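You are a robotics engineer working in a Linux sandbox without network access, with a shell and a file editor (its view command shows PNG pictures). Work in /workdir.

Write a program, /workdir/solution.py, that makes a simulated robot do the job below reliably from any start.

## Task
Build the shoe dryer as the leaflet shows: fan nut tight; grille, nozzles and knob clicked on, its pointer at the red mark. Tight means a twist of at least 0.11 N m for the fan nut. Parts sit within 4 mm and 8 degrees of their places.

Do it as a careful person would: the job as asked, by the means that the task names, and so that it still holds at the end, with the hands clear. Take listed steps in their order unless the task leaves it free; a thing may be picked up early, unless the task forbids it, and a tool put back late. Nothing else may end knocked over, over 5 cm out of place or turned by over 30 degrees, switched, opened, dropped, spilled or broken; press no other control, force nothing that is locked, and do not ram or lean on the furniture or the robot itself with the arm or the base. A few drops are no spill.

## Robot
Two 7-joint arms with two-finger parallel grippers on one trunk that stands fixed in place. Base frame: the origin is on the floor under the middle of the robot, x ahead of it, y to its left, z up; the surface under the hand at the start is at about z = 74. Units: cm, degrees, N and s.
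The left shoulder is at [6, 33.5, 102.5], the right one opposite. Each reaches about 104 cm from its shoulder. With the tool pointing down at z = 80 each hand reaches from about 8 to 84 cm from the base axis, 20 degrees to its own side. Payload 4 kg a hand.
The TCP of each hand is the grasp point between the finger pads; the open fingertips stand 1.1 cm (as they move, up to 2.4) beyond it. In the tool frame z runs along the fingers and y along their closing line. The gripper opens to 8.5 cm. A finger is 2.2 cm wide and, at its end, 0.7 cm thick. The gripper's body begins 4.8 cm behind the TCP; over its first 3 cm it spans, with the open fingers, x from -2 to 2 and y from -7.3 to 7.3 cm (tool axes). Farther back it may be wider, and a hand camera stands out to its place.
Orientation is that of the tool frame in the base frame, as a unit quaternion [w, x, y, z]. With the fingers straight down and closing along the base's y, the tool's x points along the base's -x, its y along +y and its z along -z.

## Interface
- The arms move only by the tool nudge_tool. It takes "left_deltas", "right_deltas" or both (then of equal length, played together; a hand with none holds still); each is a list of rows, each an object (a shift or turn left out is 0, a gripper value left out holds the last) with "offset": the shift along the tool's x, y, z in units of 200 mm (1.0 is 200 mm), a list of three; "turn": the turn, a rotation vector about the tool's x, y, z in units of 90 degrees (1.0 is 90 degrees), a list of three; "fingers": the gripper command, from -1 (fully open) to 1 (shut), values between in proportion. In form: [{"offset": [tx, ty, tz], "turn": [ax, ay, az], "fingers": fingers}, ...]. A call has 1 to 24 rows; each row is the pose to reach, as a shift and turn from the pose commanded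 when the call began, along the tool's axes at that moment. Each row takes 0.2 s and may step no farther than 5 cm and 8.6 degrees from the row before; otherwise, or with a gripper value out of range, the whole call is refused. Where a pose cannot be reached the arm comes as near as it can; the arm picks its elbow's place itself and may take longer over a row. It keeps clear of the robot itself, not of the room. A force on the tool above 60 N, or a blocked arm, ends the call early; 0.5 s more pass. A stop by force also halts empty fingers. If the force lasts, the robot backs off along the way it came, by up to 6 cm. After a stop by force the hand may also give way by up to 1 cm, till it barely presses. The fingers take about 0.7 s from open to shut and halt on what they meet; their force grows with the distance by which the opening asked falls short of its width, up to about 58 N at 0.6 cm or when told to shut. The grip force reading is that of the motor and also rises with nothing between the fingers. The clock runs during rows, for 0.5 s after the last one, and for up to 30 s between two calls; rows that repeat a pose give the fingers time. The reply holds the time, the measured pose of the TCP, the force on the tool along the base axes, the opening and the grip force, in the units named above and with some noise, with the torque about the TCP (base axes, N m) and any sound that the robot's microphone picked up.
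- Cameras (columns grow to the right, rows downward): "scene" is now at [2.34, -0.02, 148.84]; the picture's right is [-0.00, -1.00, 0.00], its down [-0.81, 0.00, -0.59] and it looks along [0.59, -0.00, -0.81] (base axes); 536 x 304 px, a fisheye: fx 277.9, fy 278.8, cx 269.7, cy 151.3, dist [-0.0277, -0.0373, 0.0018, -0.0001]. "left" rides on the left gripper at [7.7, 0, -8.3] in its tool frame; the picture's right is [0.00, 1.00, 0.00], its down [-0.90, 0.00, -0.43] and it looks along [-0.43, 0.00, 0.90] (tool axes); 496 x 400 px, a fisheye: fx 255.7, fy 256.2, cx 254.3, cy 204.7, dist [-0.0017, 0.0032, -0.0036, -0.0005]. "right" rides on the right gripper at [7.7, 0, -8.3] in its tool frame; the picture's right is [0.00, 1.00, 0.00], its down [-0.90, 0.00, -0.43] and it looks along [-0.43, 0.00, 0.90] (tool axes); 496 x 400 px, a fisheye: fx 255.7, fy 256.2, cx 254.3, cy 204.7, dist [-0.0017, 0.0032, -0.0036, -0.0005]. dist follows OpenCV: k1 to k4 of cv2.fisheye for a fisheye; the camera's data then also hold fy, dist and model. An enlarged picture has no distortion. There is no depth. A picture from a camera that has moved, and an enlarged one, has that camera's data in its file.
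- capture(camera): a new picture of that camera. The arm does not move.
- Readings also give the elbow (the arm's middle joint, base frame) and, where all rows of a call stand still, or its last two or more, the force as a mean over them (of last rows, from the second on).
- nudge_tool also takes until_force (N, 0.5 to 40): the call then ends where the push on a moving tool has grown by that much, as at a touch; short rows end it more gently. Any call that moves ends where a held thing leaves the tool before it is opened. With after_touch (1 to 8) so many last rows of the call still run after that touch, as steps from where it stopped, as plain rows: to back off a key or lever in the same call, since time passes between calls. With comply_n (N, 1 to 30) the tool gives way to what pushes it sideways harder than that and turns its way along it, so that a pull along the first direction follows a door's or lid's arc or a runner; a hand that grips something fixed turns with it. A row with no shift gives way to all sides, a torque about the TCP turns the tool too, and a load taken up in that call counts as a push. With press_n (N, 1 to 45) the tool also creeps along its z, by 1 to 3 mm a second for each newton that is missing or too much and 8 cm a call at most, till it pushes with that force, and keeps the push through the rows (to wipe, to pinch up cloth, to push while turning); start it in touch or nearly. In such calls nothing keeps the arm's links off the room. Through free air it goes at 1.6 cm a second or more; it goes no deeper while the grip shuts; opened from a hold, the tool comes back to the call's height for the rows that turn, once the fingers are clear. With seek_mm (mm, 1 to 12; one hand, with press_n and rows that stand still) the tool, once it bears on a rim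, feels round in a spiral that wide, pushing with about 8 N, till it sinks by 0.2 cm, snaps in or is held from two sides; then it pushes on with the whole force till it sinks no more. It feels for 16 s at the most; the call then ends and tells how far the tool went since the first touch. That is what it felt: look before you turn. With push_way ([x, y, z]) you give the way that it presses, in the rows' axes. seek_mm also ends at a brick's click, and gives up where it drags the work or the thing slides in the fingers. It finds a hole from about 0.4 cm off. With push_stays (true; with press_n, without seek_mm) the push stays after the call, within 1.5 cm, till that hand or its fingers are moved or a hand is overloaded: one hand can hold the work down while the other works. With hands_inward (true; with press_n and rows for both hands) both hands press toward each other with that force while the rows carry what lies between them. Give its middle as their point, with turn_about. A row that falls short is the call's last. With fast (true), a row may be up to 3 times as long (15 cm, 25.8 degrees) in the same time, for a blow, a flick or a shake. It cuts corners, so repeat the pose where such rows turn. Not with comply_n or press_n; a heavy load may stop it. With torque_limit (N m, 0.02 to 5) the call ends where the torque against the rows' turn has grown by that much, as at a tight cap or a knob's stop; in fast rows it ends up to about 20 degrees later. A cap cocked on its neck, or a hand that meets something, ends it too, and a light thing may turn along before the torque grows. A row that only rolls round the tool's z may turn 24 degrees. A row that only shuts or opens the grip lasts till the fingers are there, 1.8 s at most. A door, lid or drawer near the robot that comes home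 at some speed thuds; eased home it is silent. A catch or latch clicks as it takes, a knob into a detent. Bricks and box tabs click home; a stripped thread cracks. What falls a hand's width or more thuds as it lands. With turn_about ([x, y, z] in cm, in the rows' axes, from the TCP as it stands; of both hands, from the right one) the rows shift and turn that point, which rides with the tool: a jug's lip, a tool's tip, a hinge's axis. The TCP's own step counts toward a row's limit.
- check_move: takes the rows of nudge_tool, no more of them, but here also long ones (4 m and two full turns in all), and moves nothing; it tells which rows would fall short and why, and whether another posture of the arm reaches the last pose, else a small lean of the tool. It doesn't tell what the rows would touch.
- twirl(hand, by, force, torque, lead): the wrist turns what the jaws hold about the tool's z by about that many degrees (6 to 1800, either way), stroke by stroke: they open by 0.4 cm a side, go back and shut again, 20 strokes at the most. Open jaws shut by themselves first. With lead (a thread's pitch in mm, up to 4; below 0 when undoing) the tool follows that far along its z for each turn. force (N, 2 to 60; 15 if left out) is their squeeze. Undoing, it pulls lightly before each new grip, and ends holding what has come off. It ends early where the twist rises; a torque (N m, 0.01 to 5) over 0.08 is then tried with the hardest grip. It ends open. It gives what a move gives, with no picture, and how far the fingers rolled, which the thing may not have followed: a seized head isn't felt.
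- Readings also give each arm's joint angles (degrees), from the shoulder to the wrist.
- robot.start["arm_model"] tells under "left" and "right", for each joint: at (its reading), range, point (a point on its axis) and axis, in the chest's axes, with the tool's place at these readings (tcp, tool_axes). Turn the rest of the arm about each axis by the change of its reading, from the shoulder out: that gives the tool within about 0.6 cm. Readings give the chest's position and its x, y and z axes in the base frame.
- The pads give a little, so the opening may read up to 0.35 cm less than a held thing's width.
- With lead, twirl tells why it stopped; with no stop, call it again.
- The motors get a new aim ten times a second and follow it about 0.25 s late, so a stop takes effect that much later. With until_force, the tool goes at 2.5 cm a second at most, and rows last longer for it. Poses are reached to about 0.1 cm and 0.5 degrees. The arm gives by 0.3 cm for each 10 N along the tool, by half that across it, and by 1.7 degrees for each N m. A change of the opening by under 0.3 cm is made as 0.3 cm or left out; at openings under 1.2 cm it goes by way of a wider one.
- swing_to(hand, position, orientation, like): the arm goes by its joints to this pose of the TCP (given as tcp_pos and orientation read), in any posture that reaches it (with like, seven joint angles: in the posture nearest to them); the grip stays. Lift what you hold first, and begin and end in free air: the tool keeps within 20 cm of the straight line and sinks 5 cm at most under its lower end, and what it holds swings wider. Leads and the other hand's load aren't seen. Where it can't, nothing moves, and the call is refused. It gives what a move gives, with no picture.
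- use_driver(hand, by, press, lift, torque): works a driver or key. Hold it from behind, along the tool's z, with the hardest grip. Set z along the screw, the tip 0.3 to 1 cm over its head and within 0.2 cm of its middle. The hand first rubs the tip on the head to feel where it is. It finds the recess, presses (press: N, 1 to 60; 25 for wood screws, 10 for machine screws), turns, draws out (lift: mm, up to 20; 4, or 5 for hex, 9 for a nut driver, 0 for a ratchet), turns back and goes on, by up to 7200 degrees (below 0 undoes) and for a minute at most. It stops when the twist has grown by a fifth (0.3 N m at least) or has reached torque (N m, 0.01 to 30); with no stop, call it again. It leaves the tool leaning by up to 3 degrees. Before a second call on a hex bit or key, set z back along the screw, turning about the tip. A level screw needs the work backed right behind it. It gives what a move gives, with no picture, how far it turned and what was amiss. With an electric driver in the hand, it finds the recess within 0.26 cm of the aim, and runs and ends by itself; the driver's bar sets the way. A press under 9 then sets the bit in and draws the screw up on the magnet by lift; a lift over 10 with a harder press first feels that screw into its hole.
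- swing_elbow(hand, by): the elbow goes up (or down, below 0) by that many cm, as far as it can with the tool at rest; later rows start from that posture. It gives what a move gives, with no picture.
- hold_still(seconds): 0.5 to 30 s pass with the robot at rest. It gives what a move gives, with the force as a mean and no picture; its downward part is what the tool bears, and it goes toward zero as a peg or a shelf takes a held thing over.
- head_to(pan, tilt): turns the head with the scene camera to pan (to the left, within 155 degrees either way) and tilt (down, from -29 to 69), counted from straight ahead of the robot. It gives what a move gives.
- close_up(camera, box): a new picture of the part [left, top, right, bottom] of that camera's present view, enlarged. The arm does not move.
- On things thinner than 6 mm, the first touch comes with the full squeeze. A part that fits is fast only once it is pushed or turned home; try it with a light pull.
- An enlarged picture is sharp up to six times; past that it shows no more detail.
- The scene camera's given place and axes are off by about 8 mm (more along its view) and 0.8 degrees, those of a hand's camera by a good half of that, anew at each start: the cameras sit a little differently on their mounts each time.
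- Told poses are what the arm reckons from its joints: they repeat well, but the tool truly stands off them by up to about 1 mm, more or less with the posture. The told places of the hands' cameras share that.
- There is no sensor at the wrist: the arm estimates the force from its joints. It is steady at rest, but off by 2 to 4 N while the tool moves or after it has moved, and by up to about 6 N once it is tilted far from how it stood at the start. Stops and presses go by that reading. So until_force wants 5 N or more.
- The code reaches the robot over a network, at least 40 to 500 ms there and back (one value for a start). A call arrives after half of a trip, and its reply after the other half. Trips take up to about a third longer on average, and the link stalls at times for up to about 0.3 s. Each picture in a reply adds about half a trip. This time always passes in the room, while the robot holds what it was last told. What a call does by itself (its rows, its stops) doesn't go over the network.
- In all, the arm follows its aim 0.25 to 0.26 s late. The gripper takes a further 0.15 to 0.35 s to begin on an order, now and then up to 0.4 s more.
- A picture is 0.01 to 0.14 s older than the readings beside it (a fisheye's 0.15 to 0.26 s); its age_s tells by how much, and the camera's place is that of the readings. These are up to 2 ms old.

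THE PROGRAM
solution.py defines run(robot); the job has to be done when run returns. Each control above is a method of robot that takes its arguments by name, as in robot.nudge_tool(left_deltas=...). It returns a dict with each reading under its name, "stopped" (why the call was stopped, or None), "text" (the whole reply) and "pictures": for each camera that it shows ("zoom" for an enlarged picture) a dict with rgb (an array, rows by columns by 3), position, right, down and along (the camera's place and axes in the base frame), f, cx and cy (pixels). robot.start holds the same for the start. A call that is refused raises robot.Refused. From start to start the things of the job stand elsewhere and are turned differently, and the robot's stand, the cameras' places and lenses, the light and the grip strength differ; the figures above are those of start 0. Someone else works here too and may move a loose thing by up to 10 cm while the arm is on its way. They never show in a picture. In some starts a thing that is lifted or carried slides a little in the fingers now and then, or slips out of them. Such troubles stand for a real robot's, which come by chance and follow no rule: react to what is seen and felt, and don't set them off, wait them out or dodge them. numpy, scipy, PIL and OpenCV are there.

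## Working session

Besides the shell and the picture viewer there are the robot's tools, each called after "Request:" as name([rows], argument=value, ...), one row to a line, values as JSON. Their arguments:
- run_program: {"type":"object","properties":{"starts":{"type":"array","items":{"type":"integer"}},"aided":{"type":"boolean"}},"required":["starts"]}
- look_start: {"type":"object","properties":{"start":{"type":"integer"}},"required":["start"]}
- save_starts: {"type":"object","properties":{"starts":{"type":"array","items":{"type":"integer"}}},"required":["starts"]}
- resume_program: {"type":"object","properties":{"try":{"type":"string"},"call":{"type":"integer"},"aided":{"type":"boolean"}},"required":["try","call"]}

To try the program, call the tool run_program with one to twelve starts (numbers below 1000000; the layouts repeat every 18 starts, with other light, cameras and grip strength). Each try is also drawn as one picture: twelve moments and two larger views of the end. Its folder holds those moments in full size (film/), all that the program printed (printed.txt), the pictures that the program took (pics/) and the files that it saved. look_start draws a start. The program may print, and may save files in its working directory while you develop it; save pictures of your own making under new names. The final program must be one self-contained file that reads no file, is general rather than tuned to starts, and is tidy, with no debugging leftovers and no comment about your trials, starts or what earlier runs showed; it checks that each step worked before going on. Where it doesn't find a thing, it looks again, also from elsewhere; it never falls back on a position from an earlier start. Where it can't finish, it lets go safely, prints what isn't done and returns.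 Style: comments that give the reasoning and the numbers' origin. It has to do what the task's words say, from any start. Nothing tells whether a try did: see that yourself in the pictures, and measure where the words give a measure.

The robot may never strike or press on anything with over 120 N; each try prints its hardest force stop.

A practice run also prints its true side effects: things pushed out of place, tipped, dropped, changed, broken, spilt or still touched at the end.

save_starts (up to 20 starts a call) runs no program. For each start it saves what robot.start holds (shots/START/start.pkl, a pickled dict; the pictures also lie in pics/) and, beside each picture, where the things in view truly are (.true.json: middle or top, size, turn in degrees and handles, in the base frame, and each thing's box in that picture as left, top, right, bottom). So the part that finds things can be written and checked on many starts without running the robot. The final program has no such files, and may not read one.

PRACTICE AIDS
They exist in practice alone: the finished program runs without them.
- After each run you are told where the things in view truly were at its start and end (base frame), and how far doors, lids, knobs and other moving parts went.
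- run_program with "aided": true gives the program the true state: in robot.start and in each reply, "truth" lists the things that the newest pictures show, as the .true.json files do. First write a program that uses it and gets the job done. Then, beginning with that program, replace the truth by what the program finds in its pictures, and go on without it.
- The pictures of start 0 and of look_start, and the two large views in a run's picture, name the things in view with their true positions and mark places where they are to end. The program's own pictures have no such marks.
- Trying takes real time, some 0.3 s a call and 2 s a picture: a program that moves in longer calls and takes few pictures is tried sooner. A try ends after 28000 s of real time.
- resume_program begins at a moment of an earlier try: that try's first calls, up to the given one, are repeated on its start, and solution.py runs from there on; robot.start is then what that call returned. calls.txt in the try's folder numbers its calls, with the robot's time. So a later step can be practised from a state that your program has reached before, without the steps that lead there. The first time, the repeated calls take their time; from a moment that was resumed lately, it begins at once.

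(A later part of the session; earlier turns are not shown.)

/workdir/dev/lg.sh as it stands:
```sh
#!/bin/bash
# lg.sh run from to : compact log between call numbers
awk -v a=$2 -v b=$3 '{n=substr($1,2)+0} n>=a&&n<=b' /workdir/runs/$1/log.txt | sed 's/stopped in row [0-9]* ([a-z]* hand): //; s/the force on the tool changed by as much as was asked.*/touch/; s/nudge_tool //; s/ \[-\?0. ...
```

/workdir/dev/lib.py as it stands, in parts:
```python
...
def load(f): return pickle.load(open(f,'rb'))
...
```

```bash
cd /workdir; dev/lg.sh 020_start1009 138 147 170; dev/lg.sh 020_start1013 83 122 170; python3 - <<'E'
import pickle
for s,a,b in((1009,141,146),(1013,86,91)):
    st,rec=pickle.load(open(f'runs/020_start{s}/rec.pkl','rb'));R=[r for r in rec if not isinstance(r[2],str)]
    for n in range(a,b+1):
        name,kw,r=R[n-1];side='left' if 'left_deltas' in kw else 'right'
        print(n,name,r['clock'] if 'clock' in r else '',r.get(side+'_tcp_pos'),r.get(side+'_grip_width'),[t['centre'] for t in r.get('truth') or [] if 'strainer' in t['name']])
E
```

```text
[138 356s] SEEN
[138 356s]  plan left tilt 0 merit -1.7 from [34.8, 41.3, 74.9] ptilt 0 to [40.5, 8.7, 81.6]
[141 363s]   fit pick strainer score 0.90 shown 1.00 n 494 moved [-0.4, 0.1, 0.01] err[-0.01, 0.01, 0.08] truetilt 0
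[141 363s]   fit pick strainer score 0.56 shown 1.00 n 579 moved [-0.03, -0.01, 0.01] err[-0.03, 0.01, 0.09] truetilt 0
[146 376s] TROUBLE the fingers did not get the strainer
[147 380s]  plan right tilt 0 merit -0.9 from [38.9, -41.6, 74.9] ptilt 0 to [39.2, -2.1, 80.5]
[83 197s]   fit identify grille score 0.80 shown 0.97 n 1689 moved [0.02, 0.01, -0.03] err[-0.11, 0.01, -0.06] truetilt 0
[83 197s]   fit identify grille score 0.80 shown 0.97 n 1690 moved [0.02, 0.01, -0.73] err[-0.11, 0.01, -0.06] truetilt 0
[83 197s]   inspect proud -0.03
[83 197s] RESULT 3 grille ok
[83 197s]  plan right tilt 10 merit -1.7 from [37.6, 31.1, 74.9] ptilt 0 to [57.4, -7.8, 81.5]
[86 202s]   fit pick strainer score 0.91 shown 1.00 n 467 moved [-0.21, -0.09, 0.01] err[-0.1, -0.02, 0.04] truetilt 0
[86 202s]   fit pick strainer score 0.61 shown 1.00 n 539 moved [-0.01, -0.01, 0.01] err[-0.11, -0.03, 0.05] truetilt 0
[91 214s] TROUBLE the fingers did not get the strainer
[92 217s]  plan left tilt 0 merit -1.6 from [37.4, 45.0, 74.9] ptilt 0 to [57.4, 13.8, 81.5]
[97 229s]   fit pick strainer score 0.88 shown 1.00 n 485 moved [-0.06, -0.07, 0.01] err[-0.12, -0.05, 0.04] truetilt 0
[97 229s]   fit pick strainer score 0.59 shown 1.00 n 566 moved [-0.01, -0.01, 0.02] err[-0.13, -0.06, 0.06] truetilt 0
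[100 237s]   gripped 3.2
[105 249s] SCATTER strainer [48.6, 17.6, 86.8]
[113 267s] SEEN
[113 267s]  plan left tilt 0 merit -1.6 from [37.4, 31.0, 74.9] ptilt 0 to [40.4, -7.8, 81.5]
[116 273s]   fit pick strainer score 0.01 shown 1.00 n 486 moved [0.01, -0.29, -0.0] err[-3.48, 6.19, 0.04] truetilt 0
[116 273s] TROUBLE the strainer is not as it was seen
[117 278s]  plan right tilt 10 merit -1.6 from [37.4, 31.0, 74.9] ptilt 0 to [40.4, 13.8, 81.5]
[121 287s]   fit pick strainer score 0.08 shown 1.00 n 467 moved [-0.35, 0.41, 0.0] err[-0.45, -6.61, 0.04] truetilt 0
[121 287s] TROUBLE the strainer is not as it was seen
[122 291s]  plan right tilt 0 merit -0.7 from [38.4, -38.0, 74.9] ptilt 0 to [39.1, 3.0, 80.5]
141 close_up  None None [[57.6, 3.2, 81.1], [39.6, 1.1, 81.1], [37.5, 3.7, 81.1], [34.4, 41.4, 75.6]]
142 nudge_tool 364.6 [34.38, 41.37, 84.35] 4.62 [[57.6, 3.2, 81.1], [39.6, 1.1, 81.1], [37.5, 3.7, 81.1], [34.4, 41.4, 75.6]]
143 nudge_tool 369.2 [34.4, 41.45, 77.78] 4.62 [[57.6, 3.2, 81.1], [39.6, 1.1, 81.1], [37.5, 3.7, 81.1], [29.7, 33.2, 75.6]]
144 nudge_tool 371.2 [34.42, 41.47, 77.8] 0.0 [[57.6, 3.2, 81.1], [39.6, 1.1, 81.1], [37.5, 3.7, 81.1], [29.7, 33.2, 75.6]]
145 nudge_tool 373.4 [34.42, 41.47, 77.8] 4.62 [[57.6, 3.2, 81.1], [39.6, 1.1, 81.1], [37.5, 3.7, 81.1], [29.7, 33.2, 75.6]]
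146 nudge_tool 375.6 [34.32, 41.37, 84.87] 4.62 [[57.6, 3.2, 81.1], [39.6, 1.1, 81.1], [37.5, 3.7, 81.1], [29.7, 33.2, 75.6]]
86 close_up  None None [[31.4, 46.1, 75.6], [37.5, 31.0, 75.6], [37.5, 38.0, 75.6], [37.5, 45.0, 75.6]]
87 nudge_tool 203.8 [36.66, 29.73, 84.37] 4.64 [[31.4, 46.1, 75.6], [37.5, 31.0, 75.6], [37.5, 38.0, 75.6], [37.5, 45.0, 75.6]]
88 nudge_tool 208.2 [37.24, 30.67, 77.86] 4.64 [[31.4, 46.1, 75.6], [40.9, 24.5, 75.6], [37.5, 38.0, 75.6], [37.5, 45.0, 75.6]]
89 nudge_tool 209.9 [37.24, 30.67, 77.87] 0.0 [[31.4, 46.1, 75.6], [40.9, 24.5, 75.6], [37.5, 38.0, 75.6], [37.5, 45.0, 75.6]]
90 nudge_tool 211.6 [37.24, 30.67, 77.87] 4.54 [[31.4, 46.1, 75.6], [40.9, 24.5, 75.6], [37.5, 38.0, 75.6], [37.5, 45.0, 75.6]]
91 nudge_tool 213.6 [36.57, 29.73, 84.74] 4.54 [[31.4, 46.1, 75.6], [40.9, 24.5, 75.6], [37.5, 38.0, 75.6], [37.5, 45.0, 75.6]]
```

```bash
cd /workdir; ls; ls dev dev/src; wc -l dev/src/*.py; cat dev/mk.sh; ls runs | tail -30
```

```text
dev
pics
runs
shots
solution.py
start0
tools_truth.py
dev:
aid_head.py
aid_run.py
base.py
cal.pkl
cal0.py
calls.py
cases.py
corr0_left.npy
corr0_right.npy
drops.py
ed.py
geo.py
hooks.py
lg.sh
lib.py
mk.sh
mont.py
probe1.py
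prof.py
scatter.py
show.sh
src
src_014
str.pkl
sum.sh
t1.py
t_c1.py
t_c2.py
t_cal.py
t_exam.py
t_find.py
t_hard.py
t_hard2.py
t_plan.py
t_right.py
t_scat.py
t_slips.py
t_str.py
t_str2.py
t_str3.py
t_str4.py
t_sur.py
tune.py
tune2.py
tune3.py

dev/src:
00_head.py
10_geometry.py
20_things.py
30_vision.py
40_arm.py
50_bench.py
60_job.py
   18 dev/src/00_head.py
  234 dev/src/10_geometry.py
  185 dev/src/20_things.py
  288 dev/src/30_vision.py
  206 dev/src/40_arm.py
  386 dev/src/50_bench.py
  396 dev/src/60_job.py
 1713 total
#!/bin/bash
# mk.sh [extra dev files...]: builds solution.py
cd /workdir; cat dev/src/*.py "$@" > solution.py; python3 -m pyflakes solution.py 2>/dev/null | head; python3 -c "import ast;ast.parse(open('solution.py').read())"; wc -l solution.py
017_start5
017_start7
017_start8
017_start9
018_start0
018_start1
018_start10
018_start11
018_start14
018_start16
018_start2
018_start3
018_start4
018_start6
018_start7
018_start8
019_start1001
019_start1002
019_start1003
019_start1004
019_start1005
019_start1006
019_start1007
019_start1008
020_start1009
020_start1010
020_start1011
020_start1012
020_start1013
020_start1014
```

```bash
cd /workdir; cat dev/src/00_head.py dev/src/10_geometry.py dev/src/20_things.py
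```

```text
"""Builds the shoe dryer in the leaflet's order.

Lengths are in cm, angles in degrees, forces in N, places in the robot's base frame.

Every thing is known by its shape.  One model of that shape serves to find it in pictures
(its edges), to tell what it hides, and to keep the hands clear of it (its distance field).
"""
from collections import Counter, defaultdict
from contextlib import suppress
from dataclasses import dataclass, replace
from functools import cache, cached_property
from itertools import product

import cv2
import numpy as np
from scipy.ndimage import distance_transform_edt, maximum_filter1d, uniform_filter
from scipy.optimize import least_squares
from scipy.spatial.transform import Rotation, Slerp


# ---------------------------------------------------------------------------- geometry

UP = np.array([0.0, 0.0, 1.0])
DOWN_AXES = np.diag([-1.0, 1.0, -1.0])  # the tool pointing down, closing along y


def length(v):
    return np.linalg.norm(v, axis=-1)


def unit(v):
    return v / (length(v)[..., None] + 1e-12)


def dot(a, b):
    return np.sum(a * b, axis=-1)


def wrap(angle):
    return (angle + 180) % 360 - 180


def heading(v):
    return np.degrees(np.arctan2(v[..., 1], v[..., 0]))


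def turn(vector):
    """Rotation matrix, or a stack of them, from rotation vectors in degrees."""
    return Rotation.from_rotvec(vector, degrees=True).as_matrix()


def turn_vector(R):
    return Rotation.from_matrix(R).as_rotvec(degrees=True)


def turn_between(a, b):
    """The least rotation that takes direction a to direction b."""
    axis = np.cross(a, b)
    return turn(unit(axis) * np.degrees(np.arctan2(length(axis), dot(a, b))))


def spin(angle):
    """Rotation about z."""
    return turn(np.multiply.outer(angle, UP))


def lean(angle):
    """Rotation about y."""
    return turn(np.multiply.outer(angle, [0.0, 1.0, 0.0]))


class Pose:
    """A place p with axes R (columns); both may be stacks of the same length."""

    def __init__(self, p=(0, 0, 0), R=np.eye(3)):
        p, R = np.asarray(p, float), np.asarray(R, float)
        stack = np.broadcast_shapes(p.shape[:-1], R.shape[:-2])
        self.p, self.R = np.broadcast_to(p, stack + (3,)), np.broadcast_to(R, stack + (3, 3))

    def __matmul__(self, other):
        return Pose(self.p + (self.R @ other.p[..., None])[..., 0], self.R @ other.R)

    def __getitem__(self, index):
        return Pose(self.p[index], self.R[index])

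    def __len__(self):
        return len(self.p)

    @staticmethod
    def join(stacks):
        return Pose(np.concatenate([s.p for s in stacks]), np.concatenate([s.R for s in stacks]))

    @property
    def axis(self):
        return self.R[..., 2]

    @property
    def tilt(self):
        return np.degrees(np.arccos(np.clip(self.axis[..., 2], -1, 1)))

    def inverse(self):
        back = np.swapaxes(self.R, -1, -2)
        return Pose(-(back @ self.p[..., None])[..., 0], back)

    def outward(self, points):
        """Own coordinates (n by 3) to outer ones."""
        return points @ np.swapaxes(self.R, -1, -2) + self.p[..., None, :]

    def inward(self, points):
        return (points - self.p) @ self.R

    def raised(self, by):
        return Pose(self.p + np.multiply.outer(by, UP), self.R)

    def backed(self, by):
        return self @ Pose(-np.multiply.outer(by, UP))

    def at_height(self, z):
        return self.raised(z - self.p[..., 2])


class Round:
    """A solid of revolution about z, from its outline (r, z) taken anticlockwise."""

    CELL, BORDER = 0.025, 3.0

    def __init__(self, outline, at=(0, 0), painted=(), faint=()):
        self.corners = np.array(outline, float)
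        self.at = np.array([*at, 0.0])
        self.painted = painted  # circles (r, z) where only the colour changes
        self.faint = faint  # the like, but they show only from close by
        rim = spin(np.arange(0, 360, 15))[:, 0]
        rings = np.concatenate([np.linspace(a, b, int(length(b - a) / 2) + 1, endpoint=False)
                                for a, b in zip(self.corners, np.roll(self.corners, -1, 0))])
        self.hull = self.at + np.concatenate([r * rim + z * UP for r, z in rings])
        self.low = np.array([0, self.corners[:, 1].min() - self.BORDER])
        columns, rows = ((self.corners.max(0) + self.BORDER - self.low) / self.CELL).astype(int)
        inside = np.zeros((rows, columns), np.uint8)
        cv2.fillPoly(inside, [np.rint((self.corners - self.low) / self.CELL).astype(np.int32)], 1)
        self.field = self.CELL * (cv2.distanceTransform(1 - inside, cv2.DIST_L2, 5)
                                  - cv2.distanceTransform(inside, cv2.DIST_L2, 5))

    def distance(self, points):
        q = points - self.at
        column = np.hypot(q[..., 0], q[..., 1]) / self.CELL
        row = (q[..., 2] - self.low[1]) / self.CELL
        i = np.clip(row + 0.5, 0, self.field.shape[0] - 1).astype(int)
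        j = np.minimum(column + 0.5, self.field.shape[1] - 1).astype(int)
        beyond = np.hypot(row - i, column - j)
        return np.hypot(self.field[i, j], self.CELL * beyond * (beyond > 1)) * np.sign(self.field[i, j])

    def edges(self, eye, spacing):
        """Points on sharp rims and on the contour seen from eye, with their tangents."""
        eye = eye - self.at
        reach, side = np.hypot(*eye[:2]) + 1e-6, np.arctan2(eye[1], eye[0])
        run = np.roll(self.corners, -1, 0) - self.corners
        normals = unit(run[:, ::-1] * [1, -1])
        points, tangents = [np.empty((0, 3))], [np.empty((0, 3))]

        def ring(r, z, keep):
            count = max(12, int(2 * np.pi * r / spacing))
            a = np.arange(count) * 2 * np.pi / count
            a = side + a[keep(np.cos(a))]
            points.append(np.c_[r * np.cos(a), r * np.sin(a), np.full(len(a), z)])
            tangents.append(np.c_[-np.sin(a), np.cos(a), np.zeros(len(a))])

        for r, z in (*self.painted, *(self.faint if spacing < 0.14 else ())):
            ring(r, z, np.isfinite)
        for k, (r, z) in enumerate(self.corners):
            before, after = normals[k - 1], normals[k]
            if r > 0 and before[0] * after[1] > before[1] * after[0]:  # hollow corners hardly show
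                def seen(cos):
                    faces = [n[0] * (reach * cos - r) + n[1] * (eye[2] - z) > 0 for n in (before, after)]
                    sharp = before @ after < 0.8
                    return faces[0] | faces[1] if sharp else faces[0] ^ faces[1]
                ring(r, z, seen)
            if abs(after[0]) > 0.05 and r + run[k, 0] / 2 > 0:
                # A wall's contour lies where its normal is square to the line of sight.
                cos = (r - after[1] * (eye[2] - z) / after[0]) / reach
                if abs(cos) < 1 and after[0] > 0:
                    shown = length(run[k]) * reach / length(eye)
                    count = int(shown / spacing + 0.7)
                    along = self.corners[k] + run[k] * ((np.arange(count) + 0.5) / max(count, 1))[:, None]
                    for a in side + np.arccos(cos) * np.array([-1, 1]):
                        frame = np.array([[np.cos(a), np.sin(a), 0], UP])
                        points.append(along @ frame)
                        tangents.append(np.tile(unit(run[k]) @ frame, (count, 1)))
        return np.concatenate(points) + self.at, np.concatenate(tangents)


class Block:
    """A box with rounded edges, or with rounded upright edges only."""

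    def __init__(self, middle, size, rounding=0.0, corner=0.0):
        self.middle, self.half = np.array(middle, float), np.array(size) / 2
        self.rounding, self.corner = rounding, corner
        self.hull = self.middle + self.half * (np.array(list(np.ndindex(3, 3, 3))) - 1)

    def distance(self, points):
        q = np.abs(points - self.middle) - self.half + self.rounding
        flat = q[..., :2] + self.corner
        q = np.stack([length(np.maximum(flat, 0)) + np.minimum(flat.max(-1), 0) - self.corner, q[..., 2]], -1)
        return length(np.maximum(q, 0)) + np.minimum(q.max(-1), 0) - self.rounding

    def edges(self, eye, spacing):
        points, tangents = [], []
        for k in range(2 if self.corner else 3):
            along, first, second = np.roll(np.eye(3), -k, 0)
            half = self.half[k] - self.rounding - self.corner
            count = max(2, int(2 * half / spacing))
            line = np.outer(np.linspace(-half, half, count), along)
            for out in (first + second, first - second, second - first, -first - second):
                core = self.middle + out * (self.half - self.rounding)
                normal = unit(np.cross(along, eye - core))
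                normal = normal * np.sign(normal @ out)
                on_contour = np.all(normal * out > -1e-6)
                if on_contour or not self.rounding:
                    points.append(core + line + normal * self.rounding)
                    tangents.append(np.tile(along, (count, 1)))
        return np.concatenate(points), np.concatenate(tangents)


class Shape:
    """Solids less holes, with lines painted on them."""

    def __init__(self, solids, holes=(), lines=()):
        self.solids, self.holes, self.lines = solids, holes, np.array(lines, float)
        self.hull = np.concatenate([s.hull for s in solids])
        self.middle = (self.hull.min(0) + self.hull.max(0)) / 2
        self.size, self.top = 2 * length(self.hull - self.middle).max(), self.hull[:, 2].max()
        self.turned_over = Pose(self.middle, lean(180)) @ Pose(-self.middle)

    def distance(self, points):
        d = np.min([s.distance(points) for s in self.solids], axis=0)
        for hole in self.holes:
            d = np.maximum(d, -hole.distance(points))
        return d

    def hides(self, points, eye):
        """Which points lie behind the shape's own material."""
        steps = np.cumsum(np.linspace(0.08, 0.4, 48))
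        rays = points[:, None] + unit(eye - points)[:, None] * steps[:, None]
        return self.distance(rays).min(1) < -0.05

    def edges(self, eye, spacing):
        found = [s.edges(eye, spacing) for s in self.solids]
        for a, b in self.lines:
            count = max(2, int(length(b - a) / spacing))
            found.append((a + np.outer((np.arange(count) + 0.5) / count, b - a), np.tile(unit(b - a), (count, 1))))
        points, tangents = (np.concatenate(x) for x in zip(*found))
        seen = ~self.hides(points, eye) & (points[:, 2] > -0.01)  # what is sunk into the plate shows no edge
        return points[seen], tangents[seen]


# ---------------------------------------------------------------------------- the kit
# All sizes were measured in calibrated close-ups.  A part's origin is the middle of its foot.

def oblong(x, y, z, half_x, half_y):
    corners = [(x + a * half_x, y + b * half_y, z) for a, b in ((1, 1), (-1, 1), (-1, -1), (1, -1))]
    return list(zip(corners, corners[1:] + corners[:1]))


@dataclass(frozen=True)
class Grip:
    """A way to hold a part; the yaws are those of the tool about the part's axis."""
    height: float  # of the pads on the part
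    beyond: float  # how far the fingertips go past that
    width: float
    yaws: tuple = tuple(range(0, 360, 15))
    tilts: tuple = (0, 10, 19, 28)  # a tilted tool reaches farther
    roll: float = 0  # about the tool's own axis
    aside: float = 0  # how far the pads' middle is off the part's

    def slanted(self, *tilts):
        return replace(self, tilts=tilts + tuple(-tilt for tilt in tilts))

    @property
    def opening(self):
        return min(self.width + 1.4, 8.5)

    def tools(self, tilt):
        """Poses of the tool in the part's frame, tilted about the closing line."""
        R = spin(np.array(self.yaws)) @ lean(tilt) @ spin(self.roll) @ DOWN_AXES
        # Tilted, one corner of each pad dips; under 30 degrees the grip moves up to make room for it.
        height = self.height + 0.015 * abs(tilt) * (abs(tilt) < 30)
        beyond = self.beyond + max(0.5 - abs(abs(tilt) - 90) / 90, 0)  # square to the part, no corner reaches past its middle
        return Pose(height * UP + R @ (self.aside, 0, beyond - tip_reach(self.width)), R)


@dataclass(frozen=True, eq=False)
class Mark:
    """Paint that tells apart those turns of a part that leave its outline the same."""
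    turns: Pose
    bright: np.ndarray
    dark: np.ndarray


@dataclass(frozen=True, eq=False)
class Kind:
    name: str
    shape: Shape
    tint: tuple  # log(red / green) and log(blue / green), less those of the white plate
    grips: tuple  # from above
    waists: tuple = ()  # from the side, to right a part that has fallen over
    mark: Mark = None
    straddle: float = 0  # the opening at which the fingertips press on its top


def pipe_kind(name, h):
    outline = [(0, 0), (1.6, 0), (1.6, h - 1.9), (2, h - 1.9), (2, h - 1.5), (1.6, h - 1.5), (1.6, h), (0, h)]
    return Kind(name, Shape([Round(outline, painted=[(1.33, 0), (1.33, h)])]), (0, 0), (Grip(h - 0.6, 0.6, 3.2),),
                tuple(Grip(z, 0.7, 3.2) for z in (h - 4.5, h / 2 + 1)), straddle=1.8)


def nozzle_kind(name, tint):
    outline = [(0, 0), (2.07, 0), (2.07, 1.7), (2.3, 2.3), (2.55, 3), (2.56, 4), (2.3, 4.9), (1.8, 5.55), (1.05, 6.04), (0, 6.2)]
    return Kind(name, Shape([Round(outline, painted=[(1.65, 0)])]), tint, (Grip(3.5, 1.3, 5.1),), (Grip(3.5, 0.9, 5.1),))


def patch(xs, ys, zs):
    return np.array(list(product(xs, ys, zs)), float)


FAN = Kind("fan wheel", Shape([Round([(0.46, 0), (3.78, 0), (3.78, 2.17), (3.38, 2.17), (3.38, 0.3), (1.1, 0.3),
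                                      (1.1, 2.8), (0.46, 2.8)])]),
           (-0.77, 0.05), (Grip(2.25, 0.5, 2.2),), (Grip(1.4, 0.3, 7.55),), straddle=1.3)
# The nut takes the thread only from its countersunk face.
NUT = Kind("fan nut", Shape([Round([(0, 0), (1.12, 0), (1.12, 1.3), (0, 1.3)], painted=[(0.55, 0), (0.46, 1.3)])]),
           (0.15, -0.7), (Grip(0.8, 0.5, 2.3, tilts=(0,)),), (Grip(0.9, 0.1, 2.3),))
FILTER = Kind("filter", Shape([Round([(0, 0), (4.3, 0), (4.3, 0.67), (0.75, 0.67), (0.75, 2.05), (0, 2.05)],
                                     painted=[(3.98, 0.67)])]),
              (0.11, -0.66), (Grip(1.55, 0.5, 1.6),))
GRILLE = Kind("grille", Shape([Round([(5.02, 0), (5.42, 0), (5.42, 2), (1.1, 2), (1.1, 3.62), (0, 3.62), (0, 1.7), (5.02, 1.7)],
                                     painted=[(r, 2) for r in (5.03, 4.54, 4.23, 3.7, 3.4, 2.85, 2.53)])]),
              (0, 0), (Grip(2.95, 0.6, 2.2),))
# The knob's white pointer lies along its x.
KNOB = Kind("knob", Shape([Round([(0, 0), (1.5, 0), (1.5, 1.83), (1.35, 2.03), (0, 2.03)], painted=[(0.33, 0)])],
                          lines=oblong(0.7, 0, 2.04, 0.7, 0.2)),
            (0, 0), (Grip(1.2, 0.6, 3.0),), (Grip(1.45, 0.55, 3.0),),
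            Mark(Pose(R=spin(np.arange(0, 360, 3))), patch((0.3, 0.6, 0.9, 1.2), (-0.08, 0.08), [2.04]),
                 patch((0.3, 0.6, 0.9, 1.1), (-0.45, 0.45), [2.04])))
# The cartridge is square; its lettering runs along the top of both broad faces.
CARTRIDGE = Kind("cartridge", Shape([Block((0, 0, 2.5), (2.2, 5, 5), rounding=0.3)]),
                 (0.24, 0.54), (Grip(4.2, 0.8, 5, (0, 180)), Grip(4.2, 0.8, 2.2, (90, 270))),
                 (Grip(2.8, 0.3, 5, (0, 180)), Grip(2.8, 0.3, 2.2, (90, 270))),
                 Mark(Pose(2.5 * UP, turn(np.outer((0, 90, 180, 270), (1, 0, 0)))) @ Pose(-2.5 * UP),
                      *(patch((-1.11, 1.11), np.linspace(-1, 1, 9), zs) for zs in ((3.8, 4.1), (0.9, 1.2)))))
STRAINER = Kind("strainer", Shape([Round([(0, 0), (1.44, 0), (1.58, 0.15), (1.58, 1.5), (1.35, 1.5), (1.35, 0.2), (0, 0.2)],
                                         painted=[(1.35, 0)], faint=[(1.35, 0.2)])]),
                (0, 0), (Grip(1.05, 0.5, 3.2),), (Grip(1.35, 0.55, 3.2),), straddle=2.2)
PIPES = LONG_PIPE, SHORT_PIPE = pipe_kind("long pipe", 14), pipe_kind("short pipe", 9)
BLUE_NOZZLE, ORANGE_NOZZLE = nozzle_kind("blue nozzle", (-0.43, 0.56)), nozzle_kind("orange nozzle", (0.57, -0.7))

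# The dryer's origin is the middle of the fan well, level with the plate's edge; x runs from dial to slot.
SOCKETS = [(8.5, -10.8), (8.5, 10.8), (-8.5, -10.8), (-8.5, 10.8)]
SOCKET_WALL = [(1.66, -1), (2.24, -1), (2.24, 1.45), (1.85, 1.45), (1.66, 1.32)]
SOCKET = Shape([Round(SOCKET_WALL)])
DRYER = Shape(
    [Block((0, 0, -2.8), (24.95, 28.95, 5.6), corner=3),
     Round([(4.08, -1), (5.6, -1), (5.6, 0.9), (4.94, 1.25), (4.94, 2.24), (4.6, 2.24), (4.38, 2.08), (4.38, 0.55), (4.08, 0.55)])]
    + [Round(SOCKET_WALL, at=s) for s in SOCKETS],
    holes=[Round([(0, -3.9), (4.08, -3.9), (4.08, 6), (0, 6)]), Block((9.7, 0, 0), (2.6, 5.3, 4.9))]
    + [Round([(0, -2.65), (1.66, -2.65), (1.66, 3), (0, 3)], at=s) for s in SOCKETS],
    lines=oblong(9.7, 0, 0, 1.3, 2.6))
LEAFLET = Shape([Block((0, 0, 15), (0.1, 42.2, 30.1))])
BUMP = Shape([Block((0, 0, 0), (1, 1, 1), rounding=0.5)])  # whatever a fingertip has met
ZONE = Shape([Block((0, 0, 0), (20, 20, 1))])  # within which most parts come to rest that fall over its middle
BOARD, TABLE = -5.5, -6.4  # heights from the plate
LOW, HIGH = BOARD + 5, BOARD + 14  # heights to travel over: that of most parts, and that of the long pipes
BOARD_TINT = (-0.21, -0.12)


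@dataclass(frozen=True, eq=False)
class Step:
    """One part and its place; heights are those of the part's foot, from the plate."""
    kind: Kind
    at: tuple
    seat: float
    rim: float  # where the part first meets what takes it
    push: float = 14  # through the grip, in which parts slide from 35 N on
    clicks: bool = False

    @property
    def pose(self):
        return Pose((*self.at, self.seat))

    @property
    def depth(self):
        return self.rim - self.seat

    @property
    def fall(self):
        """The fingers can't follow a strainer into its socket: it is let go under the rim."""
        return self.depth - 0.45 if self.kind is STRAINER else 0


# The leaflet's order.  The red mark lies along x from the knob.  A pipe stands on its strainer;
# the long ones, with the blue nozzles, go on the slot's side.
STEPS = [Step(FAN, (0, 0), -3.6, 0.2), Step(NUT, (0, 0), -0.75, 0.2, push=0), Step(FILTER, (0, 0), 0.65, 2.35),
         Step(GRILLE, (0, 0), 1.38, 2.35, push=28, clicks=True), Step(KNOB, (-9.8, 0), 0.1, 1.15, push=28, clicks=True),
         Step(CARTRIDGE, (9.7, 0), -2.55, 0.1, push=28),
         *(Step(STRAINER, s, -2.55, 1.6, push=0) for s in SOCKETS),
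         *(Step(LONG_PIPE if s[0] > 0 else SHORT_PIPE, s, -1, 1.6) for s in SOCKETS),
         *(Step(BLUE_NOZZLE, s, 11.5, 13, push=28, clicks=True) for s in SOCKETS[:2]),
         *(Step(ORANGE_NOZZLE, s, 6.5, 8, push=28, clicks=True) for s in SOCKETS[2:])]


@dataclass(eq=False)
class Thing:
    """A shape where it stands in the room."""
    shape: Shape
    pose: Pose
    kind: Kind = None

    @property
    def middle(self):
        return self.pose.outward(self.shape.middle[None])[0]

    @property
    def hull(self):
        return self.pose.outward(self.shape.hull)

    def distance(self, points):
        """Exact nearby, too small farther off."""
        d = length(points - self.middle) - self.shape.size / 2
        d[d < 8] = self.shape.distance(self.pose.inward(points[d < 8]))
        return d

    def overlaps(self, other):
        points = np.concatenate([self.hull, (self.hull + self.middle) / 2])
        concentric = length(self.middle - other.middle) < min(self.shape.size, other.shape.size, 6) / 3  # as thin walls may be
        return concentric or other.distance(points).min() < -0.45

    def may_hide(self, points, eye):
        rays, spans = unit(eye - points), self.middle - points
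        misses = length(spans - rays * np.maximum(dot(spans, rays), 0)[:, None])
        return np.any(misses < self.shape.size / 2)
```

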